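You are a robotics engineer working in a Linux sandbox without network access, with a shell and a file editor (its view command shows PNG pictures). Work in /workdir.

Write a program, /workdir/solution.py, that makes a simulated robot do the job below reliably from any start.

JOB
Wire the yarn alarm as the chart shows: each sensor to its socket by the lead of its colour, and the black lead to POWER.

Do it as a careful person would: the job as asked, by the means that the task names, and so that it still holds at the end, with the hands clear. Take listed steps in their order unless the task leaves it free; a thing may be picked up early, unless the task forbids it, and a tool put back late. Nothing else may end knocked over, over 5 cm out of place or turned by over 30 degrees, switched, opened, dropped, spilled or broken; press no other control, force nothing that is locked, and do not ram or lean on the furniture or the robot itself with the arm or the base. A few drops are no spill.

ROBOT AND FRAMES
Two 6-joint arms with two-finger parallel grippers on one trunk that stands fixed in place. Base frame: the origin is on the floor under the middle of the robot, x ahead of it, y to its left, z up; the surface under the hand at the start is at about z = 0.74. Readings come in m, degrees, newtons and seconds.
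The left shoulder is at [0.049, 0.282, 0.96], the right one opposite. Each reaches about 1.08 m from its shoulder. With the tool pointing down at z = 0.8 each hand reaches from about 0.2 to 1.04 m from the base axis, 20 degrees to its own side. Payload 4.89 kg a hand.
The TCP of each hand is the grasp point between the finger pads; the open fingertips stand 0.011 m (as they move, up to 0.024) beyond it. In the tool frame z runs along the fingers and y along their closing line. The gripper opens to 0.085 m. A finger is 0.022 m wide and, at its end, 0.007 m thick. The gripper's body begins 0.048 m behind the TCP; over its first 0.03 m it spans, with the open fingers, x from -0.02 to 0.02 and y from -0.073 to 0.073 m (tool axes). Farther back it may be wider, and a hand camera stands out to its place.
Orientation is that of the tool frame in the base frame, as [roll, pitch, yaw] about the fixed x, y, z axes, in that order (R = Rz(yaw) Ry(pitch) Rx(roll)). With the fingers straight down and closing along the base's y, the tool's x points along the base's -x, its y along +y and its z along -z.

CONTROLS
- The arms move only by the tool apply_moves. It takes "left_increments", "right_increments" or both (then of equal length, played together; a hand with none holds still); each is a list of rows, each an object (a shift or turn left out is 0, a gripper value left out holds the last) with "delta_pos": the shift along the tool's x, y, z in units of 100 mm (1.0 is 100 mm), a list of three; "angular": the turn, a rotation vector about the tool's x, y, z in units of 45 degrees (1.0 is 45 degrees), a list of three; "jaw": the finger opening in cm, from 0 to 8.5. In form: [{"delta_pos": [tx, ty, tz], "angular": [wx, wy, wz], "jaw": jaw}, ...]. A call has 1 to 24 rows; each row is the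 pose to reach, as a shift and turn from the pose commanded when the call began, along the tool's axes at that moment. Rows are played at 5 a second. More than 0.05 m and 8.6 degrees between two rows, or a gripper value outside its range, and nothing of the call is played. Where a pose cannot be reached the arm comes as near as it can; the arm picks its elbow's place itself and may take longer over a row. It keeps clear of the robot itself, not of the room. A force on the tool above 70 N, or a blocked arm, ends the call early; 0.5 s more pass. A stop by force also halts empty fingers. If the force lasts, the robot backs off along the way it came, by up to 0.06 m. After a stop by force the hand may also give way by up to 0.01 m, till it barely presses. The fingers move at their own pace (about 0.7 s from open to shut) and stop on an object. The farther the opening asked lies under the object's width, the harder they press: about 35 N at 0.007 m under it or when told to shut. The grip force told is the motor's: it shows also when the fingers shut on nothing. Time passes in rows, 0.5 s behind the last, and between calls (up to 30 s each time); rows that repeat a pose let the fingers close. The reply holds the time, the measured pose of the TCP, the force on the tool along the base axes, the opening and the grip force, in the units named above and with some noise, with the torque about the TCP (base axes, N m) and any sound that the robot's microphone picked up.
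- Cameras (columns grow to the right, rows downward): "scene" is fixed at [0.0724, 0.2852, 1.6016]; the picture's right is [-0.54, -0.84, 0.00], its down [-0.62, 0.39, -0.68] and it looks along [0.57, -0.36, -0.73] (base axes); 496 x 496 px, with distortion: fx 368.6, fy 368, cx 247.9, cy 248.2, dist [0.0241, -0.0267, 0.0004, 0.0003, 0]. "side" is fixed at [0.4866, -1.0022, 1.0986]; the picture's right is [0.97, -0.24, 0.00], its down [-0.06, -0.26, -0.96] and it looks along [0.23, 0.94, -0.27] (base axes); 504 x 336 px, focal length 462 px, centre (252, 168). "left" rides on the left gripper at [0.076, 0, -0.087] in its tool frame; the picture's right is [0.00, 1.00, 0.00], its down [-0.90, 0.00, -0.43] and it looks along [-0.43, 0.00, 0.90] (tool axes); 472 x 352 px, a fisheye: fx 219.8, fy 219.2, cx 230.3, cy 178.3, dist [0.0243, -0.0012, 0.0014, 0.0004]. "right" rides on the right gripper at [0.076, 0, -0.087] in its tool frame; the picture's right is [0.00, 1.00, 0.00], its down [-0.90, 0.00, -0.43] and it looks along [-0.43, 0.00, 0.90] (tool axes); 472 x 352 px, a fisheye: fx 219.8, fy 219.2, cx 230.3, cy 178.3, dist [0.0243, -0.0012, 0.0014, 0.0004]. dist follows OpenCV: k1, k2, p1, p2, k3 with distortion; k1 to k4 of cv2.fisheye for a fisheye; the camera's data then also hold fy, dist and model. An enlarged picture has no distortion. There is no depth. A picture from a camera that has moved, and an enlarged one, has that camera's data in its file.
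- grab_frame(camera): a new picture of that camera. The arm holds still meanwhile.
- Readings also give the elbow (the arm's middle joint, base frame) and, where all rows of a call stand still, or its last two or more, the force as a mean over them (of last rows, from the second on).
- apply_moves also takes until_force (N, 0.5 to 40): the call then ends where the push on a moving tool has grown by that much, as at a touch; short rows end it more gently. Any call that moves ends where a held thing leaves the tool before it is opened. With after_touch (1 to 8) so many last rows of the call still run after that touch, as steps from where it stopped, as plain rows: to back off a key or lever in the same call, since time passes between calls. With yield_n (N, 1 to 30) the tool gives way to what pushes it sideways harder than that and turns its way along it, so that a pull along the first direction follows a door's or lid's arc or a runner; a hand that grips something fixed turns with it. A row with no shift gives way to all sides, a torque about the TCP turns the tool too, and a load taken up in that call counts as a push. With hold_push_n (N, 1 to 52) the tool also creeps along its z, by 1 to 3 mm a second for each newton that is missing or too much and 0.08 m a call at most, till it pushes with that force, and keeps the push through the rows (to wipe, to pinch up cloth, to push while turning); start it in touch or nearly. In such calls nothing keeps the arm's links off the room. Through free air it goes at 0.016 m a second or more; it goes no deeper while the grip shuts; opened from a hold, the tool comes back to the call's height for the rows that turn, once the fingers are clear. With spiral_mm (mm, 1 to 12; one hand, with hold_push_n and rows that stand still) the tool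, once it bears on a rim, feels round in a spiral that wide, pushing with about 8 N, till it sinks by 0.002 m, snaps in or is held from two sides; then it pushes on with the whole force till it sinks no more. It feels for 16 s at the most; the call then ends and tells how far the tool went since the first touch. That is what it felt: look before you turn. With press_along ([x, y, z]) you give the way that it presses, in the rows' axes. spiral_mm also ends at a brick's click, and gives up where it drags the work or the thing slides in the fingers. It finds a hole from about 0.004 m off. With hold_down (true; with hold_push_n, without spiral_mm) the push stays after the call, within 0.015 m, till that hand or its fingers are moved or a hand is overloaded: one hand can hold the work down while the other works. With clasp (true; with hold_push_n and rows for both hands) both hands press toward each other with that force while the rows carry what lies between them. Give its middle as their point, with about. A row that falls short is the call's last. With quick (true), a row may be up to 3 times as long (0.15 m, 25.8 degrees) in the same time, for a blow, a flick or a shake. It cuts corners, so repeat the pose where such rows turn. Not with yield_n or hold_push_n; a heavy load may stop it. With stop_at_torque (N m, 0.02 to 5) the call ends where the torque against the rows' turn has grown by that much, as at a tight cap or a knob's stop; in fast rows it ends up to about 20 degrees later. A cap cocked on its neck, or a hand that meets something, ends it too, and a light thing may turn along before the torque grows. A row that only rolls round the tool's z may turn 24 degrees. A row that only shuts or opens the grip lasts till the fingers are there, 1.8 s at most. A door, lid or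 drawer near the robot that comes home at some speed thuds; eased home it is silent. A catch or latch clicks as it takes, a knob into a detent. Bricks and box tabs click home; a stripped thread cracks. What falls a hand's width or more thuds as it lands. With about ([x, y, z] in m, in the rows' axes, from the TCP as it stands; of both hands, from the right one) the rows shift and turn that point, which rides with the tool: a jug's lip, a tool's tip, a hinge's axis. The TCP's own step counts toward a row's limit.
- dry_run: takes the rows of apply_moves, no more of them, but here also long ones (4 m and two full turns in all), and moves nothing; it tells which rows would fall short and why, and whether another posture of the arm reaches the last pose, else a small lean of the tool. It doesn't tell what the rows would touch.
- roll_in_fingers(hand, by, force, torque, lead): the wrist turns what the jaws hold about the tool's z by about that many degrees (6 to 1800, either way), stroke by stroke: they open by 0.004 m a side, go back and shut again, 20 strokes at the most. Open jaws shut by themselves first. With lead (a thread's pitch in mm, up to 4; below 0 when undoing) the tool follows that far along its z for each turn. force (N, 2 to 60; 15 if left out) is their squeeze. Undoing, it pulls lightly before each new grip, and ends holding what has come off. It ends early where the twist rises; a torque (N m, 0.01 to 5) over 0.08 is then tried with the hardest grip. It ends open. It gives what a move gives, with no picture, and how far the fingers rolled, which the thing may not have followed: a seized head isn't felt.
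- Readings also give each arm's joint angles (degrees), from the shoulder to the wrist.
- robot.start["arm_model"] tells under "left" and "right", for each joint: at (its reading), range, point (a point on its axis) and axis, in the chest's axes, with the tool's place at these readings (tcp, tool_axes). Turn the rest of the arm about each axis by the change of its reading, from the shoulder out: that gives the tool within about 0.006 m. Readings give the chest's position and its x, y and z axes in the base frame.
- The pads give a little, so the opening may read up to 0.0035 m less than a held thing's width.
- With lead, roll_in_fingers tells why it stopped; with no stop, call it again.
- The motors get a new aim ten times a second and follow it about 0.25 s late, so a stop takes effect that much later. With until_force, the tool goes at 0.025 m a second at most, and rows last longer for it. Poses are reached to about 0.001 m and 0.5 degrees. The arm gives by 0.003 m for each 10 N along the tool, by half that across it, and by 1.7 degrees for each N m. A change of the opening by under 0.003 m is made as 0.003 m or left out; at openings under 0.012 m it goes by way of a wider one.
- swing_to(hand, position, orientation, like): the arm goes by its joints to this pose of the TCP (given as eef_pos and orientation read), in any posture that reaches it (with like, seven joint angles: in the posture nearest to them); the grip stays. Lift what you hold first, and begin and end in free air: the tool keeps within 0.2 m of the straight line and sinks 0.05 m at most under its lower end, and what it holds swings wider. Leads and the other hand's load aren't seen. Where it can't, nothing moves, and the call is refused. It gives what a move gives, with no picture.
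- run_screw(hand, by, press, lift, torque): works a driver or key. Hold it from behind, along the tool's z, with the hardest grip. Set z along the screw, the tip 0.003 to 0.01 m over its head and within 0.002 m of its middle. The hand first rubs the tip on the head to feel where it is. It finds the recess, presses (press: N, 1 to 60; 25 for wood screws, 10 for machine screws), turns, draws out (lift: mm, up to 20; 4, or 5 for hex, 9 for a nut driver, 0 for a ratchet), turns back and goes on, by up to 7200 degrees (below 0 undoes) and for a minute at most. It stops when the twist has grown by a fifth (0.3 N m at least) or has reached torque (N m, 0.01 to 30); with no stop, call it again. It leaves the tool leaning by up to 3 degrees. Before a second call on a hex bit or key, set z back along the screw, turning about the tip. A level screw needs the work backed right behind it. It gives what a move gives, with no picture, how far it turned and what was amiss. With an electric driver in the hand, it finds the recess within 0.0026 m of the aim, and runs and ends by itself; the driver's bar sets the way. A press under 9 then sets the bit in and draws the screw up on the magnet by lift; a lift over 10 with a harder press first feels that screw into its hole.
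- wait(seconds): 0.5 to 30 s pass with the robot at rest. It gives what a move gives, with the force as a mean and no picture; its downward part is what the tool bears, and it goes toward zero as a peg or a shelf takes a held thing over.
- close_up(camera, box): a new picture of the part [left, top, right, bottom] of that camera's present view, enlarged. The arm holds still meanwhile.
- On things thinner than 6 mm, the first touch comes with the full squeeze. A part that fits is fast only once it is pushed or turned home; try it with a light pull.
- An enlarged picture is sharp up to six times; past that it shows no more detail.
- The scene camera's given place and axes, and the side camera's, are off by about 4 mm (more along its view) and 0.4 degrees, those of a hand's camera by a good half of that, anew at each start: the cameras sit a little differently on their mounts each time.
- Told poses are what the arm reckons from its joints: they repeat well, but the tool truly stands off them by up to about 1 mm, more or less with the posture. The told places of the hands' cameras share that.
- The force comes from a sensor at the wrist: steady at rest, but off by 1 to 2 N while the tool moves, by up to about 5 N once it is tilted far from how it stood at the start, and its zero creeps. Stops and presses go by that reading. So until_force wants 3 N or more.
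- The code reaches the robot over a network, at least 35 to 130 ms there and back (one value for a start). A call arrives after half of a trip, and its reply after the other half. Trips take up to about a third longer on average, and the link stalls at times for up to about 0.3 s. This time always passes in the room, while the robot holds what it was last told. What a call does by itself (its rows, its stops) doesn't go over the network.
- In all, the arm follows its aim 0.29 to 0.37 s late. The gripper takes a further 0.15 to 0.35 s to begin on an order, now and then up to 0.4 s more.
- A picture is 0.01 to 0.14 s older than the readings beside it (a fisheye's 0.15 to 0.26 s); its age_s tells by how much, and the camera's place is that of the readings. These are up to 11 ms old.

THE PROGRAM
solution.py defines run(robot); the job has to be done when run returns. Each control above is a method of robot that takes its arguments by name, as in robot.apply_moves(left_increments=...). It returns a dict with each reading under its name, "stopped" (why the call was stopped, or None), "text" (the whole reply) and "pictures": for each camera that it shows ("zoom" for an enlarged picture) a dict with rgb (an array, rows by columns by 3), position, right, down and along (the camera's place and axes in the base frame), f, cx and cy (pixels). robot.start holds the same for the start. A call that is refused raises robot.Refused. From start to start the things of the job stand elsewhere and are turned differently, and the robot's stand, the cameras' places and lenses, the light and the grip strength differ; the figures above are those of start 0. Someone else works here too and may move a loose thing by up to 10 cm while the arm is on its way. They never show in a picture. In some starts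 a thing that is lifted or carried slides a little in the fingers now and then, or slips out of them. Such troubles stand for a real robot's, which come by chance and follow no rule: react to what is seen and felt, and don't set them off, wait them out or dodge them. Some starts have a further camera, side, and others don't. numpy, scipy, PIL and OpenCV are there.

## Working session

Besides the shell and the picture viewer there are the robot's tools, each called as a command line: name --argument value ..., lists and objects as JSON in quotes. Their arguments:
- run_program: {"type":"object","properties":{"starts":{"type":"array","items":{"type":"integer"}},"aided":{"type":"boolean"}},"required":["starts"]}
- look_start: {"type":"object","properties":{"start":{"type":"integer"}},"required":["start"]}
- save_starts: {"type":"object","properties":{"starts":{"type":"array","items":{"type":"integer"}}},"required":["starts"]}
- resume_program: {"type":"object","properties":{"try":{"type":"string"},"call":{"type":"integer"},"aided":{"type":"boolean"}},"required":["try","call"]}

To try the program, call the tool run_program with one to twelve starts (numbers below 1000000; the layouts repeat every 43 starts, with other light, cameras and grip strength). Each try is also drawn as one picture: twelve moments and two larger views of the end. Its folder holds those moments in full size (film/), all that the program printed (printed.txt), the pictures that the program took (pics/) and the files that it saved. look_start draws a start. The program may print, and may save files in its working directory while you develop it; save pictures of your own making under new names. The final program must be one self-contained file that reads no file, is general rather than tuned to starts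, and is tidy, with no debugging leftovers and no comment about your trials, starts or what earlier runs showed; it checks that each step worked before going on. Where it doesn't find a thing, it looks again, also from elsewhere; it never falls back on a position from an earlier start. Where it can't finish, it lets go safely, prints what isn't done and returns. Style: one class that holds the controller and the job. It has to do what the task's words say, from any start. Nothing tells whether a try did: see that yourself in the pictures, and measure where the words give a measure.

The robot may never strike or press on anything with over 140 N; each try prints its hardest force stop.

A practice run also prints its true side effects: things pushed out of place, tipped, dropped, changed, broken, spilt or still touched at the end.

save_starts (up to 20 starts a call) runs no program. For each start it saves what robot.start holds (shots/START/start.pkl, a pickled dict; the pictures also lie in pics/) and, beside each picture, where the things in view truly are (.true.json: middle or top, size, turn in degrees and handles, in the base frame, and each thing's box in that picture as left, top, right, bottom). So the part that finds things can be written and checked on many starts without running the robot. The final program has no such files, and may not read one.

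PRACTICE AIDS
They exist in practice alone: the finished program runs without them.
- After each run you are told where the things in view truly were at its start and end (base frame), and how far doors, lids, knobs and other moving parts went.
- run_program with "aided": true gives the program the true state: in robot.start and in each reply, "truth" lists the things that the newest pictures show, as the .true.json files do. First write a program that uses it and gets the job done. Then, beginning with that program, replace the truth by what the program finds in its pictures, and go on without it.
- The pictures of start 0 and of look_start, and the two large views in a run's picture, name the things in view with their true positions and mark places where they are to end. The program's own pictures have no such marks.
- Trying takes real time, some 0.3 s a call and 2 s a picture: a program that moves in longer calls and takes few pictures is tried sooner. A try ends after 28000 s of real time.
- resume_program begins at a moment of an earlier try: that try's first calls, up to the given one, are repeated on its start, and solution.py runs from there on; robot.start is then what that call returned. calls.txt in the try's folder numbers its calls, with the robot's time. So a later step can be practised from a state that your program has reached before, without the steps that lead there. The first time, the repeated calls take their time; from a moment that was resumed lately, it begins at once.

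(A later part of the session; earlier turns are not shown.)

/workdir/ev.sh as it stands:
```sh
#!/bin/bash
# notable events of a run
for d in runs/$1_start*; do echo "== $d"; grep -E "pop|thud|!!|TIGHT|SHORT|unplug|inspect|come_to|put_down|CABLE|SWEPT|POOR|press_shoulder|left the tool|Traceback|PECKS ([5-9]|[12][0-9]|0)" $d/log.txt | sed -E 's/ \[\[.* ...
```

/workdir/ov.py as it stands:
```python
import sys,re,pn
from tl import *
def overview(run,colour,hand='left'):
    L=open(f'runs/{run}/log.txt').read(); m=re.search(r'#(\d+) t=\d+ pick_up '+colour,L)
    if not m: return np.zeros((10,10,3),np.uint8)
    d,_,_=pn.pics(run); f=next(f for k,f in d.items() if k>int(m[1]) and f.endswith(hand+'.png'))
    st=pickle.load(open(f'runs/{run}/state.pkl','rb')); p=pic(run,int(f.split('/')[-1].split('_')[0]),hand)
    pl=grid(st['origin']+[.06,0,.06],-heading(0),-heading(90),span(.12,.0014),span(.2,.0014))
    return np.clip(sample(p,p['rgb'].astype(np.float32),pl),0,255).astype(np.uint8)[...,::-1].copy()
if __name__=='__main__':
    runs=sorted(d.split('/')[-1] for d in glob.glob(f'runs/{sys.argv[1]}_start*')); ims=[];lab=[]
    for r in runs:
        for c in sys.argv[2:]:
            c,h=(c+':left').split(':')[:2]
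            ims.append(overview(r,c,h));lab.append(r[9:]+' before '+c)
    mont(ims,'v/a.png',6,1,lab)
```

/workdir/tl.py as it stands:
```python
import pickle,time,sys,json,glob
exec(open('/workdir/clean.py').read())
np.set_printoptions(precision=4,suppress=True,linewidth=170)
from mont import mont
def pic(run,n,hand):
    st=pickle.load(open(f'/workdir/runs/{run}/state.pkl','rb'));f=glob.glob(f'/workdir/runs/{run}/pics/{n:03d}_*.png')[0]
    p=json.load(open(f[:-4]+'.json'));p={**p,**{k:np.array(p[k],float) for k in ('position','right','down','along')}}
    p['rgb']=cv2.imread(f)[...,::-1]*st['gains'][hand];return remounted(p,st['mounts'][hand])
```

run_program --starts '[101,91,100,90,59,60,61,62,65,67,68,69]'

```text
start 101: the program ran to its end; ended at 954 s after 557 calls; force stops 0; side effects: none; picture: runs/023_start101/film.png
truly, at the start (base frame, m): red lead middle [0.734, -0.393, 0.744]; red plug middle [0.67, -0.305, 0.746], turned 27.0 degrees; red plug middle [0.712, -0.285, 0.746], turned 25.0 degrees; yellow lead middle [0.91, 0.373, 0.743]; yellow plug middle [0.863, 0.274, 0.746], turned 154.0 degrees; yellow plug middle [0.91, 0.263, 0.746], turned 160.0 degrees; blue lead middle [0.705, 0.385, 0.744]; blue plug middle [0.678, 0.279, 0.746], turned 178.0 degrees; blue plug middle [0.726, 0.278, 0.746], turned 178.0 degrees; green lead middle [0.726, 0.32, 0.743]; green plug middle [0.723, 0.21, 0.746], turned 17.0 degrees; green plug middle [0.77, 0.219, 0.746], turned 166.0 degrees; orange lead middle [0.773, -0.399, 0.743]; orange plug middle [0.773, -0.269, 0.746], turned 37.0 degrees; orange plug middle [0.822, -0.327, 0.746], turned 179.0 degrees; power lead middle [0.912, -0.377, 0.742]
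truly, at the end (base frame, m): red lead middle [0.799, 0.064, 0.815]; red plug middle [0.729, 0.066, 0.791], turned 16.0 degrees; red plug middle [0.841, 0.136, 0.801], turned 125.0 degrees; yellow lead middle [0.808, 0.14, 0.849]; yellow plug middle [0.729, 0.11, 0.791], turned 171.0 degrees; yellow plug middle [0.841, 0.068, 0.801], turned 51.0 degrees; blue lead middle [0.777, 0.032, 0.847]; blue plug middle [0.729, -0.022, 0.791], turned 50.0 degrees; blue plug middle [0.841, 0.0, 0.801], turned 170.0 degrees; green lead middle [0.793, -0.086, 0.801]; green plug middle [0.841, -0.068, 0.801], turned 173.0 degrees; green plug middle [0.729, -0.066, 0.791], turned 46.0 degrees; orange lead middle [0.82, -0.045, 0.833]; orange plug middle [0.841, -0.136, 0.801], turned 12.0 degrees; orange plug middle [0.729, 0.022, 0.791], turned 137.0 degrees; power lead middle [0.822, -0.221, 0.783]
All leads are plugged in.
seated 11

start 91: the program ran to its end; ended at 1072 s after 615 calls; force stops 0; side effects: none; picture: runs/023_start91/film.png
truly, at the start (base frame, m): red lead middle [0.723, -0.439, 0.743]; red plug middle [0.73, -0.33, 0.746], turned 158.0 degrees; red plug middle [0.776, -0.343, 0.746], turned 6.0 degrees; yellow lead middle [0.976, 0.308, 0.743]; yellow plug middle [0.912, 0.219, 0.746], turned 144.0 degrees; yellow plug middle [0.956, 0.2, 0.746], turned 150.0 degrees; blue lead middle [0.698, 0.319, 0.742]; blue plug middle [0.725, 0.213, 0.746], turned -153.0 degrees; blue plug middle [0.767, 0.235, 0.746], turned -153.0 degrees; green lead middle [0.844, 0.306, 0.743]; green plug middle [0.818, 0.199, 0.746], turned 3.0 degrees; green plug middle [0.866, 0.198, 0.746], turned 160.0 degrees; orange lead middle [0.877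, -0.431, 0.743]; orange plug middle [0.837, -0.33, 0.746], turned -177.0 degrees; orange plug middle [0.884, -0.322, 0.746], turned 170.0 degrees; power lead middle [0.945, -0.402, 0.742]
truly, at the end (base frame, m): red lead middle [0.849, 0.01, 0.82]; red plug middle [0.779, 0.016, 0.791], turned 9.0 degrees; red plug middle [0.891, 0.086, 0.801], turned 129.0 degrees; yellow lead middle [0.848, 0.03, 0.897]; yellow plug middle [0.891, 0.018, 0.802], turned 57.0 degrees; yellow plug middle [0.779, 0.06, 0.791], turned 177.0 degrees; blue lead middle [0.861, -0.093, 0.827]; blue plug middle [0.891, -0.05, 0.801], turned 161.0 degrees; blue plug middle [0.779, -0.072, 0.791], turned 49.0 degrees; green lead middle [0.844, -0.138, 0.799]; green plug middle [0.891, -0.118, 0.801], turned 171.0 degrees; green plug middle [0.779, -0.116, 0.791], turned 48.0 degrees; orange lead middle [0.838, -0.101, 0.879]; orange plug middle [0.779, -0.028, 0.791], turned 134.0 degrees; orange plug middle [0.891, -0.186, 0.801], turned 8.0 degrees; power lead middle [0.874, -0.269, 0.782]
solution.py:156: RuntimeWarning: invalid value encountered in sqrt
  score = np.minimum(np.sqrt(row.max(0)).sum(0), np.sqrt(row.max(1)).sum(0))
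Setback: a hand does not reach its place.
All leads are plugged in.
seated 11

start 100: the program ran to its end; ended at 1303 s after 725 calls; force stops 0; side effects: none; picture: runs/023_start100/film.png
truly, at the start (base frame, m): red lead middle [0.651, -0.313, 0.743]; red plug middle [0.612, -0.208, 0.746], turned 168.0 degrees; red plug middle [0.66, -0.207, 0.746], turned 30.0 degrees; yellow lead middle [0.933, 0.391, 0.743]; yellow plug middle [0.862, 0.308, 0.746], turned 139.0 degrees; yellow plug middle [0.904, 0.285, 0.746], turned 145.0 degrees; blue lead middle [0.638, 0.454, 0.743]; blue plug middle [0.612, 0.348, 0.746], turned 171.0 degrees; blue plug middle [0.66, 0.347, 0.746], turned 7.0 degrees; green lead middle [0.769, 0.435, 0.743]; green plug middle [0.735, 0.331, 0.746], turned -1.0 degrees; green plug middle [0.782, 0.327, 0.746], turned 155.0 degrees; orange lead middle [0.74, -0.298, 0.743]; orange plug middle [0.735, -0.187, 0.746], turned 168.0 degrees; orange plug middle [0.782, -0.198, 0.746], turned 157.0 degrees; power lead middle [0.853, -0.323, 0.742]
truly, at the end (base frame, m): red lead middle [0.75, 0.139, 0.815]; red plug middle [0.791, 0.186, 0.801], turned 124.0 degrees; red plug middle [0.679, 0.116, 0.791], turned 73.0 degrees; yellow lead middle [0.749, 0.181, 0.814]; yellow plug middle [0.679, 0.16, 0.791], turned 180.0 degrees; yellow plug middle [0.791, 0.118, 0.801], turned 44.0 degrees; blue lead middle [0.729, 0.067, 0.87]; blue plug middle [0.679, 0.028, 0.791], turned 47.0 degrees; blue plug middle [0.791, 0.05, 0.801], turned 175.0 degrees; green lead middle [0.732, 0.026, 0.847]; green plug middle [0.679, -0.016, 0.791], turned 59.0 degrees; green plug middle [0.791, -0.018, 0.801], turned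 171.0 degrees; orange lead middle [0.72, -0.028, 0.877]; orange plug middle [0.679, 0.072, 0.791], turned 9.0 degrees; orange plug middle [0.791, -0.086, 0.801], turned 131.0 degrees; power lead middle [0.773, -0.17, 0.783]
All leads are plugged in.
seated 11

start 90: the program ran to its end; ended at 1174 s after 669 calls; force stops 0; side effects: none; picture: runs/023_start90/film.png
truly, at the start (base frame, m): red lead middle [0.636, -0.378, 0.741]; red plug middle [0.669, -0.273, 0.746], turned -30.0 degrees; red plug middle [0.71, -0.298, 0.746], turned -30.0 degrees; yellow lead middle [0.868, 0.411, 0.743]; yellow plug middle [0.878, 0.302, 0.746], turned 174.0 degrees; yellow plug middle [0.923, 0.316, 0.746], turned -169.0 degrees; blue lead middle [0.698, 0.373, 0.743]; blue plug middle [0.679, 0.265, 0.746], turned 175.0 degrees; blue plug middle [0.727, 0.267, 0.746], turned 10.0 degrees; green lead middle [0.813, 0.351, 0.743]; green plug middle [0.784, 0.245, 0.746], turned 1.0 degrees; green plug middle [0.831, 0.243, 0.746], turned 145.0 degrees; orange lead middle [0.805, -0.372, 0.743]; orange plug middle [0.758, -0.274, 0.746], turned -173.0 degrees; orange plug middle [0.804, -0.263, 0.746], turned 173.0 degrees; power lead middle [0.892, -0.36, 0.742]
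truly, at the end (base frame, m): red lead middle [0.798, 0.089, 0.813]; red plug middle [0.841, 0.136, 0.801], turned 107.0 degrees; red plug middle [0.729, 0.066, 0.791], turned 78.0 degrees; yellow lead middle [0.799, 0.13, 0.812]; yellow plug middle [0.729, 0.11, 0.791], turned 172.0 degrees; yellow plug middle [0.841, 0.068, 0.801], turned 51.0 degrees; blue lead middle [0.813, -0.044, 0.827]; blue plug middle [0.841, 0.0, 0.801], turned 166.0 degrees; blue plug middle [0.729, -0.022, 0.791], turned 42.0 degrees; green lead middle [0.795, -0.087, 0.803]; green plug middle [0.841, -0.068, 0.801], turned 175.0 degrees; green plug middle [0.729, -0.066, 0.791], turned 49.0 degrees; orange lead middle [0.816, -0.043, 0.838]; orange plug middle [0.841, -0.136, 0.801], turned 11.0 degrees; orange plug middle [0.729, 0.022, 0.791], turned 138.0 degrees; power lead middle [0.824, -0.22, 0.781]
All leads are plugged in.
seated 11

start 59: the program ran to its end; ended at 1075 s after 608 calls; force stops 0; side effects: none; picture: runs/023_start59/film.png
truly, at the start (base frame, m): red lead middle [0.677, -0.311, 0.744]; red plug middle [0.681, -0.204, 0.746], turned -18.0 degrees; red plug middle [0.728, -0.212, 0.746], turned -18.0 degrees; yellow lead middle [0.878, 0.459, 0.743]; yellow plug middle [0.854, 0.352, 0.746], turned 167.0 degrees; yellow plug middle [0.902, 0.352, 0.746], turned 173.0 degrees; blue lead middle [0.756, 0.501, 0.743]; blue plug middle [0.682, 0.42, 0.746], turned 138.0 degrees; blue plug middle [0.724, 0.396, 0.746], turned -24.0 degrees; green lead middle [0.716, 0.411, 0.748]; green plug middle [0.696, 0.304, 0.746], turned 7.0 degrees; green plug middle [0.743, 0.308, 0.746], turned -176.0 degrees; orange lead middle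 [0.717, -0.232, 0.743]; orange plug middle [0.704, -0.123, 0.746], turned 167.0 degrees; orange plug middle [0.753, -0.128, 0.746], turned 157.0 degrees; power lead middle [0.924, -0.275, 0.742]
truly, at the end (base frame, m): red lead middle [0.799, 0.161, 0.819]; red plug middle [0.729, 0.166, 0.791], turned 3.0 degrees; red plug middle [0.841, 0.236, 0.801], turned 134.0 degrees; yellow lead middle [0.806, 0.241, 0.849]; yellow plug middle [0.729, 0.21, 0.791], turned 169.0 degrees; yellow plug middle [0.841, 0.168, 0.801], turned 53.0 degrees; blue lead middle [0.778, 0.118, 0.869]; blue plug middle [0.729, 0.078, 0.791], turned 52.0 degrees; blue plug middle [0.841, 0.1, 0.801], turned 167.0 degrees; green lead middle [0.797, 0.013, 0.803]; green plug middle [0.841, 0.032, 0.801], turned 175.0 degrees; green plug middle [0.729, 0.034, 0.791], turned 36.0 degrees; orange lead middle [0.787, 0.049, 0.879]; orange plug middle [0.729, 0.122, 0.791], turned 131.0 degrees; orange plug middle [0.841, -0.036, 0.801], turned 8.0 degrees; power lead middle [0.822, -0.12, 0.782]
All leads are plugged in.
seated 11

start 60: the program ran to its end; ended at 1018 s after 585 calls; force stops 0; side effects: none; picture: runs/023_start60/film.png
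truly, at the start (base frame, m): red lead middle [0.732, -0.409, 0.743]; red plug middle [0.685, -0.31, 0.746], turned -179.0 degrees; red plug middle [0.733, -0.3, 0.746], turned 98.0 degrees; yellow lead middle [0.96, 0.319, 0.743]; yellow plug middle [0.94, 0.211, 0.746], turned 169.0 degrees; yellow plug middle [0.987, 0.213, 0.746], turned 175.0 degrees; blue lead middle [0.718, 0.273, 0.743]; blue plug middle [0.665, 0.178, 0.746], turned 156.0 degrees; blue plug middle [0.711, 0.164, 0.746], turned -9.0 degrees; green lead middle [0.796, 0.336, 0.743]; green plug middle [0.775, 0.229, 0.746], turned 6.0 degrees; green plug middle [0.822, 0.23, 0.746], turned 162.0 degrees; orange lead middle [0.809, -0.426, 0.745]; orange plug middle [0.806, -0.32, 0.746], turned 5.0 degrees; orange plug middle [0.845, -0.33, 0.747], turned 166.0 degrees; power lead middle [0.898, -0.415, 0.742]
truly, at the end (base frame, m): red lead middle [0.8, 0.015, 0.811]; red plug middle [0.729, 0.016, 0.791], turned 6.0 degrees; red plug middle [0.841, 0.086, 0.801], turned 130.0 degrees; yellow lead middle [0.806, 0.09, 0.849]; yellow plug middle [0.729, 0.06, 0.791], turned 165.0 degrees; yellow plug middle [0.841, 0.018, 0.801], turned 56.0 degrees; blue lead middle [0.812, -0.094, 0.828]; blue plug middle [0.841, -0.05, 0.801], turned 174.0 degrees; blue plug middle [0.729, -0.072, 0.791], turned 39.0 degrees; green lead middle [0.796, -0.13, 0.804]; green plug middle [0.841, -0.118, 0.801], turned 171.0 degrees; green plug middle [0.729, -0.116, 0.791], turned 50.0 degrees; orange lead middle [0.806, -0.103, 0.835]; orange plug middle [0.729, -0.028, 0.791], turned -97.0 degrees; orange plug middle [0.841, -0.186, 0.801], turned -161.0 degrees; power lead middle [0.823, -0.269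, 0.781]
All leads are plugged in.
seated 11

start 61: the program ran to its end; ended at 1598 s after 931 calls; force stops 0; side effects: none; picture: runs/023_start61/film.png
truly, at the start (base frame, m): red lead middle [0.622, -0.387, 0.745]; red plug middle [0.62, -0.279, 0.746], turned 3.0 degrees; red plug middle [0.679, -0.303, 0.746], turned 152.0 degrees; yellow lead middle [0.858, 0.312, 0.743]; yellow plug middle [0.827, 0.207, 0.746], turned 163.0 degrees; yellow plug middle [0.874, 0.204, 0.746], turned 169.0 degrees; blue lead middle [0.641, 0.3, 0.743]; blue plug middle [0.637, 0.191, 0.746], turned -177.0 degrees; blue plug middle [0.684, 0.2, 0.746], turned 18.0 degrees; green lead middle [0.71, 0.347, 0.743]; green plug middle [0.735, 0.24, 0.746], turned 30.0 degrees; green plug middle [0.778, 0.261, 0.746], turned -174.0 degrees; orange lead middle [0.743, -0.4, 0.743]; orange plug middle [0.732, -0.296, 0.746], turned 159.0 degrees; orange plug middle [0.778, -0.292, 0.746], turned 158.0 degrees; power lead middle [0.867, -0.42, 0.742]
truly, at the end (base frame, m): red lead middle [0.814, 0.231, 0.744]; red plug middle [0.765, 0.328, 0.747], turned 26.0 degrees; red plug middle [0.784, 0.324, 0.746], turned 35.0 degrees; yellow lead middle [0.757, 0.089, 0.824]; yellow plug middle [0.679, 0.06, 0.791], turned 172.0 degrees; yellow plug middle [0.791, 0.018, 0.801], turned 49.0 degrees; blue lead middle [0.764, -0.093, 0.828]; blue plug middle [0.791, -0.05, 0.801], turned 173.0 degrees; blue plug middle [0.679, -0.072, 0.791], turned 43.0 degrees; green lead middle [0.747, -0.137, 0.805]; green plug middle [0.791, -0.118, 0.801], turned -179.0 degrees; green plug middle [0.679, -0.116, 0.791], turned 51.0 degrees; orange lead middle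 [0.766, -0.093, 0.838]; orange plug middle [0.791, -0.186, 0.801], turned 11.0 degrees; orange plug middle [0.679, -0.028, 0.791], turned 132.0 degrees; power lead middle [0.773, -0.27, 0.782]
Setback: the other red plug does not hang free.
Setback: the other red plug does not hang free.
Setback: the other red plug does not hang free.
Setback: no red plug was found within reach.
Setback: no red plug was found within reach.
Setback: no red plug was found within reach.
Setback: no red plug was found within reach.
Setback: no red plug was found within reach.
Setback: the fingers did not shut on a plug.
Setback: the fingers did not shut on a plug.
seated 9

start 62: the program ran to its end; ended at 1483 s after 1067 calls; force stops 0; side effects: none; picture: runs/023_start62/film.png
truly, at the start (base frame, m): red lead middle [0.759, -0.344, 0.743]; red plug middle [0.717, -0.243, 0.746], turned -176.0 degrees; red plug middle [0.764, -0.235, 0.746], turned 32.0 degrees; yellow lead middle [0.955, 0.379, 0.743]; yellow plug middle [0.925, 0.274, 0.746], turned 164.0 degrees; yellow plug middle [0.973, 0.271, 0.746], turned 169.0 degrees; blue lead middle [0.711, 0.414, 0.743]; blue plug middle [0.727, 0.306, 0.746], turned -163.0 degrees; blue plug middle [0.772, 0.323, 0.746], turned 31.0 degrees; green lead middle [0.871, 0.455, 0.743]; green plug middle [0.847, 0.348, 0.746], turned 4.0 degrees; green plug middle [0.894, 0.347, 0.746], turned 160.0 degrees; orange lead middle [0.803, -0.271, 0.743]; orange plug middle [0.783, -0.161, 0.746], turned 164.0 degrees; orange plug middle [0.83, -0.171, 0.746], turned 139.0 degrees; power lead middle [0.963, -0.331, 0.742]
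truly, at the end (base frame, m): red lead middle [0.849, 0.112, 0.817]; red plug middle [0.779, 0.116, 0.792], turned 10.0 degrees; red plug middle [0.891, 0.186, 0.801], turned 128.0 degrees; yellow lead middle [0.856, 0.19, 0.846]; yellow plug middle [0.779, 0.16, 0.791], turned 168.0 degrees; yellow plug middle [0.891, 0.118, 0.801], turned 56.0 degrees; blue lead middle [0.862, 0.006, 0.828]; blue plug middle [0.891, 0.05, 0.801], turned 165.0 degrees; blue plug middle [0.779, 0.028, 0.791], turned 44.0 degrees; green lead middle [0.848, -0.029, 0.808]; green plug middle [0.891, -0.018, 0.801], turned 175.0 degrees; green plug middle [0.779, -0.016, 0.791], turned 50.0 degrees; orange lead middle [0.801, -0.029, 0.824]; orange plug middle [0.779, 0.072, 0.791], turned 130.0 degrees; orange plug middle [0.891, -0.086, 0.801], turned 9.0 degrees; power lead middle [0.862, -0.192, 0.756]
Setback: the yellow plug does not go home in its sensor.
Setback: the black plug does not go home in its socket.
Setback: the black plug is no longer where it was seen.
Setback: the black plug is no longer where it was seen.
Setback: the black plug is no longer where it was seen.
Setback: the black plug is no longer where it was seen.
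Setback: the black plug is no longer where it was seen.
Setback: the black plug is no longer where it was seen.
Setback: the black plug is no longer where it was seen.
Setback: the black plug is no longer where it was seen.
seated 10

start 65: the program ran to its end; ended at 1112 s after 655 calls; force stops 0; side effects: none; picture: runs/023_start65/film.png
truly, at the start (base frame, m): red lead middle [0.636, -0.378, 0.743]; red plug middle [0.625, -0.27, 0.746], turned 170.0 degrees; red plug middle [0.672, -0.276, 0.746], turned 159.0 degrees; yellow lead middle [0.87, 0.225, 0.743]; yellow plug middle [0.833, 0.122, 0.746], turned 160.0 degrees; yellow plug middle [0.881, 0.116, 0.746], turned 166.0 degrees; blue lead middle [0.683, 0.326, 0.743]; blue plug middle [0.624, 0.234, 0.746], turned 152.0 degrees; blue plug middle [0.669, 0.218, 0.746], turned -12.0 degrees; green lead middle [0.776, 0.346, 0.743]; green plug middle [0.725, 0.249, 0.746], turned -11.0 degrees; green plug middle [0.771, 0.236, 0.746], turned 145.0 degrees; orange lead middle [0.676, -0.458, 0.743]; orange plug middle [0.66, -0.349, 0.746], turned 169.0 degrees; orange plug middle [0.707, -0.353, 0.746], turned 155.0 degrees; power lead middle [0.832, -0.391, 0.742]
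truly, at the end (base frame, m): red lead middle [0.749, 0.041, 0.816]; red plug middle [0.791, 0.086, 0.801], turned 120.0 degrees; red plug middle [0.679, 0.016, 0.791], turned 80.0 degrees; yellow lead middle [0.755, 0.089, 0.818]; yellow plug middle [0.679, 0.06, 0.791], turned 166.0 degrees; yellow plug middle [0.791, 0.018, 0.801], turned 52.0 degrees; blue lead middle [0.728, -0.02, 0.846]; blue plug middle [0.679, -0.072, 0.791], turned 54.0 degrees; blue plug middle [0.791, -0.05, 0.801], turned 166.0 degrees; green lead middle [0.732, -0.073, 0.836]; green plug middle [0.679, -0.116, 0.791], turned 60.0 degrees; green plug middle [0.791, -0.118, 0.801], turned 171.0 degrees; orange lead middle [0.77, -0.096, 0.841]; orange plug middle [0.791, -0.186, 0.801], turned 8.0 degrees; orange plug middle [0.679, -0.028, 0.791], turned 130.0 degrees; power lead middle [0.774, -0.269, 0.781]
All leads are plugged in.
seated 11

start 67: the program ran to its end; ended at 1120 s after 622 calls; force stops 0; side effects: none; picture: runs/023_start67/film.png
truly, at the start (base frame, m): red lead middle [0.685, -0.313, 0.743]; red plug middle [0.66, -0.206, 0.746], turned 175.0 degrees; red plug middle [0.708, -0.206, 0.746], turned 23.0 degrees; yellow lead middle [0.95, 0.436, 0.743]; yellow plug middle [0.897, 0.34, 0.746], turned 151.0 degrees; yellow plug middle [0.943, 0.327, 0.746], turned 157.0 degrees; blue lead middle [0.71, 0.444, 0.743]; blue plug middle [0.689, 0.337, 0.746], turned 174.0 degrees; blue plug middle [0.738, 0.338, 0.746], turned 9.0 degrees; green lead middle [0.8, 0.457, 0.743]; green plug middle [0.775, 0.35, 0.746], turned 4.0 degrees; green plug middle [0.822, 0.349, 0.746], turned 160.0 degrees; orange lead middle [0.782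, -0.317, 0.743]; orange plug middle [0.785, -0.207, 0.746], turned 159.0 degrees; orange plug middle [0.831, -0.219, 0.746], turned 146.0 degrees; power lead middle [0.893, -0.299, 0.742]
truly, at the end (base frame, m): red lead middle [0.821, 0.127, 0.813]; red plug middle [0.729, 0.116, 0.791], turned 9.0 degrees; red plug middle [0.841, 0.186, 0.801], turned 129.0 degrees; yellow lead middle [0.795, 0.131, 0.897]; yellow plug middle [0.841, 0.118, 0.801], turned 55.0 degrees; yellow plug middle [0.729, 0.16, 0.791], turned 178.0 degrees; blue lead middle [0.777, 0.082, 0.845]; blue plug middle [0.729, 0.028, 0.791], turned 49.0 degrees; blue plug middle [0.841, 0.05, 0.801], turned 173.0 degrees; green lead middle [0.801, -0.026, 0.803]; green plug middle [0.841, -0.018, 0.801], turned 168.0 degrees; green plug middle [0.729, -0.016, 0.791], turned 52.0 degrees; orange lead middle [0.818, 0.004, 0.832]; orange plug middle [0.841, -0.086, 0.801], turned 8.0 degrees; orange plug middle [0.729, 0.072, 0.791], turned 131.0 degrees; power lead middle [0.823, -0.169, 0.78]
All leads are plugged in.
seated 11

start 68: the program ran to its end; ended at 948 s after 560 calls; force stops 0; side effects: none; picture: runs/023_start68/film.png
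truly, at the start (base frame, m): red lead middle [0.669, -0.338, 0.743]; red plug middle [0.64, -0.232, 0.746], turned 177.0 degrees; red plug middle [0.688, -0.23, 0.746], turned 23.0 degrees; yellow lead middle [0.891, 0.39, 0.743]; yellow plug middle [0.838, 0.295, 0.746], turned 151.0 degrees; yellow plug middle [0.884, 0.281, 0.746], turned 156.0 degrees; blue lead middle [0.692, 0.358, 0.744]; blue plug middle [0.627, 0.278, 0.746], turned 156.0 degrees; blue plug middle [0.655, 0.251, 0.746], turned 154.0 degrees; green lead middle [0.721, 0.337, 0.743]; green plug middle [0.728, 0.227, 0.746], turned 37.0 degrees; green plug middle [0.772, 0.241, 0.746], turned 175.0 degrees; orange lead middle [0.748, -0.401, 0.743]; orange plug middle [0.724, -0.295, 0.746], turned 173.0 degrees; orange plug middle [0.771, -0.295, 0.746], turned 160.0 degrees; power lead middle [0.864, -0.37, 0.742]
truly, at the end (base frame, m): red lead middle [0.768, 0.065, 0.821]; red plug middle [0.679, 0.066, 0.791], turned 9.0 degrees; red plug middle [0.791, 0.136, 0.801], turned 128.0 degrees; yellow lead middle [0.757, 0.14, 0.849]; yellow plug middle [0.679, 0.11, 0.791], turned 174.0 degrees; yellow plug middle [0.791, 0.068, 0.801], turned 48.0 degrees; blue lead middle [0.728, 0.031, 0.846]; blue plug middle [0.679, -0.022, 0.791], turned 48.0 degrees; blue plug middle [0.791, 0.0, 0.801], turned 174.0 degrees; green lead middle [0.744, -0.087, 0.801]; green plug middle [0.791, -0.068, 0.801], turned 172.0 degrees; green plug middle [0.679, -0.066, 0.791], turned 49.0 degrees; orange lead middle [0.77, -0.045, 0.835]; orange plug middle [0.791, -0.136, 0.801], turned 6.0 degrees; orange plug middle [0.679, 0.022, 0.791], turned 143.0 degrees; power lead middle [0.773, -0.22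, 0.782]
All leads are plugged in.
seated 11

start 69: the program ran to its end; ended at 1221 s after 712 calls; force stops 0; side effects: none; picture: runs/023_start69/film.png
truly, at the start (base frame, m): red lead middle [0.702, -0.402, 0.744]; red plug middle [0.665, -0.309, 0.746], turned 5.0 degrees; red plug middle [0.713, -0.283, 0.746], turned 177.0 degrees; yellow lead middle [0.975, 0.308, 0.743]; yellow plug middle [0.92, 0.213, 0.746], turned 150.0 degrees; yellow plug middle [0.966, 0.199, 0.746], turned 156.0 degrees; blue lead middle [0.711, 0.296, 0.743]; blue plug middle [0.684, 0.19, 0.746], turned 170.0 degrees; blue plug middle [0.732, 0.188, 0.746], turned 6.0 degrees; green lead middle [0.848, 0.292, 0.743]; green plug middle [0.806, 0.191, 0.746], turned -5.0 degrees; green plug middle [0.854, 0.183, 0.746], turned 151.0 degrees; orange lead middle [0.71, -0.467, 0.743]; orange plug middle [0.705, -0.358, 0.746], turned 169.0 degrees; orange plug middle [0.751, -0.366, 0.746], turned 165.0 degrees; power lead middle [0.894, -0.408, 0.742]
truly, at the end (base frame, m): red lead middle [0.809, 0.02, 0.806]; red plug middle [0.841, 0.086, 0.801], turned 142.0 degrees; red plug middle [0.729, 0.016, 0.791], turned -40.0 degrees; yellow lead middle [0.796, 0.034, 0.897]; yellow plug middle [0.841, 0.018, 0.801], turned 68.0 degrees; yellow plug middle [0.729, 0.06, 0.791], turned 163.0 degrees; blue lead middle [0.812, -0.094, 0.828]; blue plug middle [0.841, -0.05, 0.801], turned 172.0 degrees; blue plug middle [0.729, -0.072, 0.791], turned 39.0 degrees; green lead middle [0.799, -0.127, 0.799]; green plug middle [0.841, -0.118, 0.801], turned 171.0 degrees; green plug middle [0.729, -0.116, 0.791], turned 49.0 degrees; orange lead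 middle [0.773, -0.128, 0.877]; orange plug middle [0.729, -0.028, 0.791], turned 6.0 degrees; orange plug middle [0.841, -0.186, 0.801], turned 130.0 degrees; power lead middle [0.823, -0.27, 0.781]
All leads are plugged in.
seated 11
```

```bash
cd /workdir && ./ev.sh 023 130
```

```text
== runs/023_start100
   #128 grip left [ 8.1  0.2 26.6] ang 64.8 POOR 0.0129 
#128 t=241 put_down left yellow
   #192 right None |  | pop [0.7423, 0.109, 1.0209]
   #193 right None |  | thud [0.7878, -0.2715, 1.0214]
#216 t=409 inspect
#246 t=452 come_to ('red', 'socket')
#258 t=475 unplug ('red', 'sensor')
#258 t=475 come_to ('red', 'sensor')
   #268 left None |  | pop [0.7815, 0.1863, 0.8645]
   #296 CABLE ('red', 'sensor') -1
   #306 CABLE ('red', 'sensor') -179
   SWEPT ('red', 'sensor') [-1, -179]
#352 t=652 inspect
   PECKS 10 ('orange', 'socket') right
#698 t=1277 inspect
!! All leads are plugged in.
== runs/023_start101
   #163 CABLE ('yellow', 'sensor') -16
   #173 CABLE ('yellow', 'sensor') -54
   #183 CABLE ('yellow', 'sensor') -160
   SWEPT ('yellow', 'sensor') [-16, 126, -160]
#530 t=930 inspect
!! All leads are plugged in.
== runs/023_start59
   #50 grip right [ 1.   0.  37.2] ang 35.7 POOR 0.0128 
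#50 t=92 put_down right red
   #188 CABLE ('yellow', 'sensor') -18
   #198 CABLE ('yellow', 'sensor') -32
   #208 CABLE ('yellow', 'sensor') -174
   SWEPT ('yellow', 'sensor') [-18, 148, -129]
   #471 CABLE ('orange', 'sensor') -111
   #481 CABLE ('orange', 'sensor') 123
   SWEPT ('orange', 'sensor') [-111, 123]
#581 t=1051 inspect
!! All leads are plugged in.
== runs/023_start60
   #155 CABLE ('yellow', 'sensor') 11
   #165 CABLE ('yellow', 'sensor') 7
   SWEPT ('yellow', 'sensor') [11, -173]
#225 t=406 press_shoulder left ('yellow', 'socket') -10.0
   #458 CABLE ('orange', 'sensor') -53
   SWEPT ('orange', 'sensor') [-53]
#558 t=995 inspect
!! All leads are plugged in.
== runs/023_start61
   #194 right None |  | pop, thud [0.7428, 0.0081, 1.0193]
#218 t=417 inspect
#248 t=460 come_to ('red', 'socket')
#260 t=481 unplug ('red', 'sensor')
#260 t=481 come_to ('red', 'sensor')
   #270 left None |  | pop [0.7815, 0.0881, 0.8631]
!! Setback: the other red plug does not hang free.
!! Setback: the other red plug does not hang free.
!! Setback: the other red plug does not hang free.
#307 t=581 put_down left red
!! Setback: no red plug was found within reach.
!! Setback: no red plug was found within reach.
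!! Setback: no red plug was found within reach.
!! Setback: no red plug was found within reach.
!! Setback: no red plug was found within reach.
#533 t=887 inspect
   PECKS 5 ('green', 'socket') right
#702 t=1189 press_shoulder left ('blue', 'sensor') -10.0
   SHORT #709 left [  0.9   1.2 -10.7]
#798 t=1367 press_shoulder right ('orange', 'sensor') 10.0
   SHORT #805 right [ 0.9  0.2 -9.2]
#835 t=1436 press_shoulder left ('orange', 'socket') -10.0
   SHORT #842 left [ 0.4  0.4 -9.3]
!! Setback: the fingers did not shut on a plug.
!! Setback: the fingers did not shut on a plug.
== runs/023_start62
   #162 CABLE ('yellow', 'sensor') -25
   #172 CABLE ('yellow', 'sensor') 158
   #182 CABLE ('yellow', 'sensor') -145
   #192 CABLE ('yellow', 'sensor') -152
   SWEPT ('yellow', 'sensor') [-25, 158, -100, 28]
#210 t=369 press_shoulder right ('yellow', 'sensor') 10.0
   SHORT #217 right [  1.4  -0.6 -17.4]
   #221 right None |  | pop [0.8828, 0.1167, 0.8675]
!! Setback: the yellow plug does not go home in its sensor.
   #231 CABLE ('yellow', 'sensor') -144
   SWEPT ('yellow', 'sensor') [-25, 158, -100, 28, -144]
#287 t=511 inspect
   #513 CABLE ('orange', 'sensor') 117
   SWEPT ('orange', 'sensor') [117]
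#601 t=1040 press_shoulder right ('black', 'socket') 10.0
   SHORT #608 right [ -0.8   0.9 -17.1]
#609 t=1058 press_shoulder right ('black', 'socket') 10.0
   #611 right None |  | pop [0.7753, -0.0611, 0.8492]
   SHORT #616 right [ -0.1  -0.5 -19.3]
!! Setback: the black plug does not go home in its socket.
!! Setback: the black plug is no longer where it was seen.
!! Setback: the black plug is no longer where it was seen.
!! Setback: the black plug is no longer where it was seen.
!! Setback: the black plug is no longer where it was seen.
!! Setback: the black plug is no longer where it was seen.
!! Setback: the black plug is no longer where it was seen.
!! Setback: the black plug is no longer where it was seen.
#997 t=1425 inspect
!! Setback: the black plug is no longer where it was seen.
== runs/023_start65
   #172 right None |  | pop [0.7426, 0.009, 1.0209]
   #173 right None |  | thud [0.7887, -0.3699, 1.0198]
#197 t=353 inspect
#227 t=394 come_to ('red', 'socket')
#239 t=415 unplug ('red', 'sensor')
#239 t=415 come_to ('red', 'sensor')
   #249 left None |  | pop [0.7813, 0.0876, 0.8637]
#317 t=556 inspect
#628 t=1089 inspect
!! All leads are plugged in.
== runs/023_start67
   #133 grip left [ 7.8  1.2 26.8] ang 64.9 POOR 0.0129 
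#133 t=248 put_down left yellow
   #187 CABLE ('yellow', 'sensor') -21
   #197 CABLE ('yellow', 'sensor') -38
   #207 CABLE ('yellow', 'sensor') -163
   #217 CABLE ('yellow', 'sensor') -168
   SWEPT ('yellow', 'sensor') [-21, 142, -118, 57]
   PECKS 5 ('yellow', 'socket') left
   #488 CABLE ('orange', 'sensor') 117
   SWEPT ('orange', 'sensor') [117]
#595 t=1094 inspect
!! All leads are plugged in.
== runs/023_start68
   #165 CABLE ('yellow', 'sensor') -17
   #175 CABLE ('yellow', 'sensor') -40
   #185 CABLE ('yellow', 'sensor') -168
   #195 CABLE ('yellow', 'sensor') -177
   SWEPT ('yellow', 'sensor') [-17, 140, -123, 48]
#533 t=926 inspect
!! All leads are plugged in.
== runs/023_start69
   #50 grip right [ 1.9  0.6 37.2] ang 35.4 POOR 0.0129 
#50 t=89 put_down right red
   #154 grip left [13.  -0.1 18. ] ang 90.5 POOR 0.0129 
#154 t=272 put_down left yellow
   #219 right None |  | pop, thud [0.7918, 0.0077, 1.0209]
#242 t=432 inspect
#272 t=473 come_to ('red', 'socket')
#284 t=494 unplug ('red', 'sensor')
#284 t=494 come_to ('red', 'sensor')
   #294 left None |  | pop [0.8314, 0.0878, 0.8645]
#358 t=631 inspect
   #589 CABLE ('orange', 'sensor') -92
   SWEPT ('orange', 'sensor') [-92]
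#685 t=1198 inspect
!! All leads are plugged in.
== runs/023_start90
   #175 right None |  | pop [0.7901, 0.0583, 1.0212]
   #176 right None |  | thud [0.842, -0.3211, 1.0204]
#199 t=364 inspect
#229 t=406 come_to ('red', 'socket')
#241 t=428 unplug ('red', 'sensor')
#241 t=428 come_to ('red', 'sensor')
   #251 left None |  | pop [0.8317, 0.1363, 0.8625]
   #279 CABLE ('red', 'sensor') -178
   SWEPT ('red', 'sensor') [-178]
#327 t=587 inspect
#396 t=704 press_shoulder left ('green', 'sensor') -10.0
   SHORT #403 left [  0.8  -0.6 -14. ]
#642 t=1150 inspect
!! All leads are plugged in.
== runs/023_start91
   #136 grip left [13.2  0.8 18.6] ang 91.6 POOR 0.0129 
#136 t=247 put_down left yellow
   SHORT #143 left [ -0.2  -1.  -25.1]
   SHORT #144 left [ -2.3   0.8 -19.1]
   SHORT #145 left [ -2.7   0.6 -14.5]
!! Setback: a hand does not reach its place.
   SHORT #146 left [-1.5  0.4 -8.2]
   #200 CABLE ('yellow', 'sensor') -27
   #210 CABLE ('yellow', 'sensor') -29
   #220 CABLE ('yellow', 'sensor') -137
   SWEPT ('yellow', 'sensor') [-27, 151, -137]
   PECKS 5 ('green', 'socket') right
#362 t=650 press_shoulder right ('green', 'socket') 10.0
   SHORT #369 right [  1.2   0.2 -10.8]
#588 t=1048 inspect
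!! All leads are plugged in.
```

View /workdir/runs/023_start61/film.png

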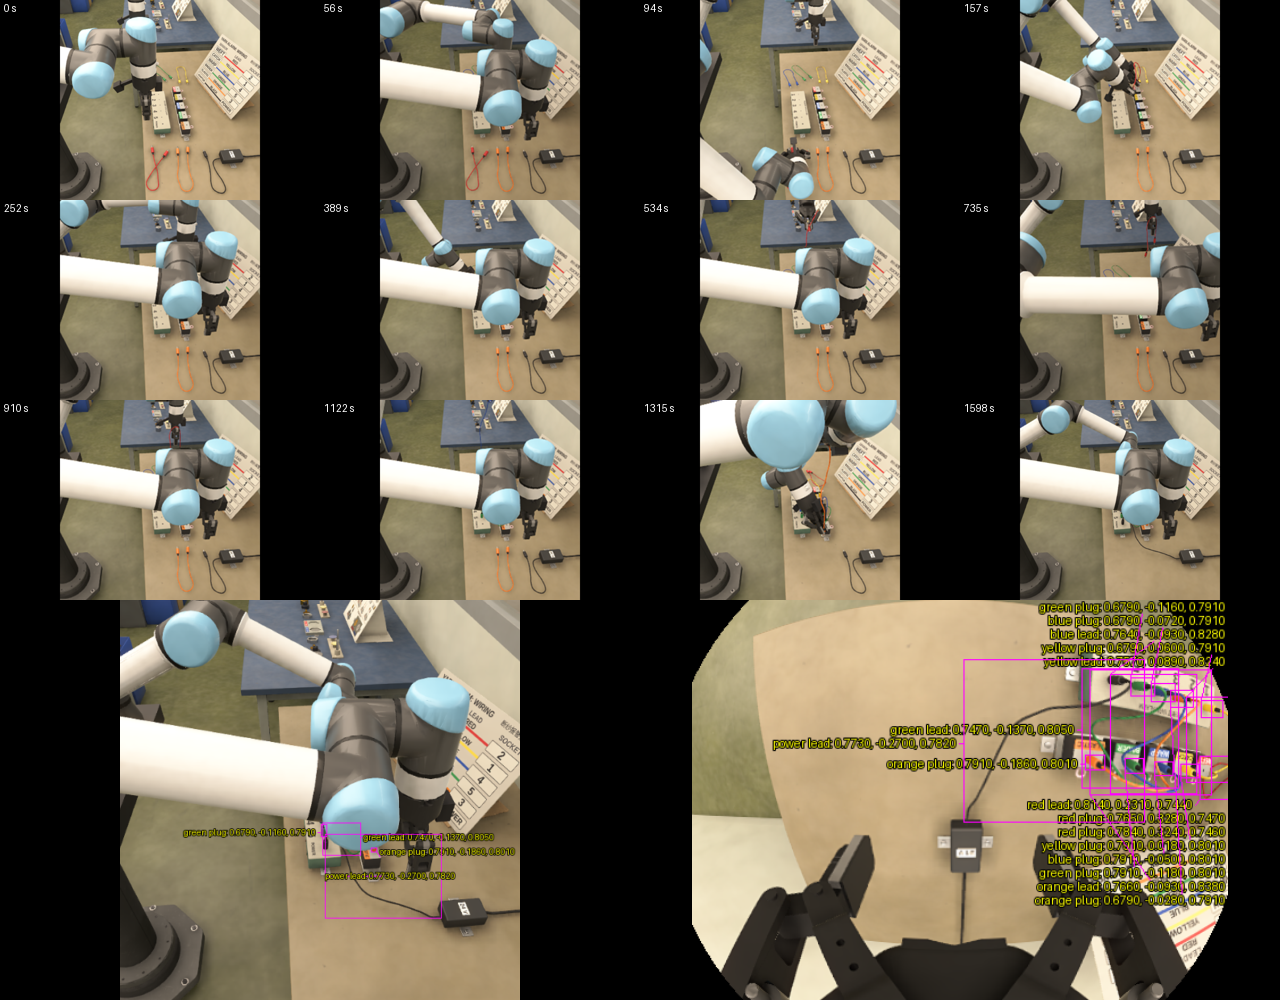

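```bash
cd /workdir && python3 ov.py 023 yellow green orange:right
```

```text
(no output)
```

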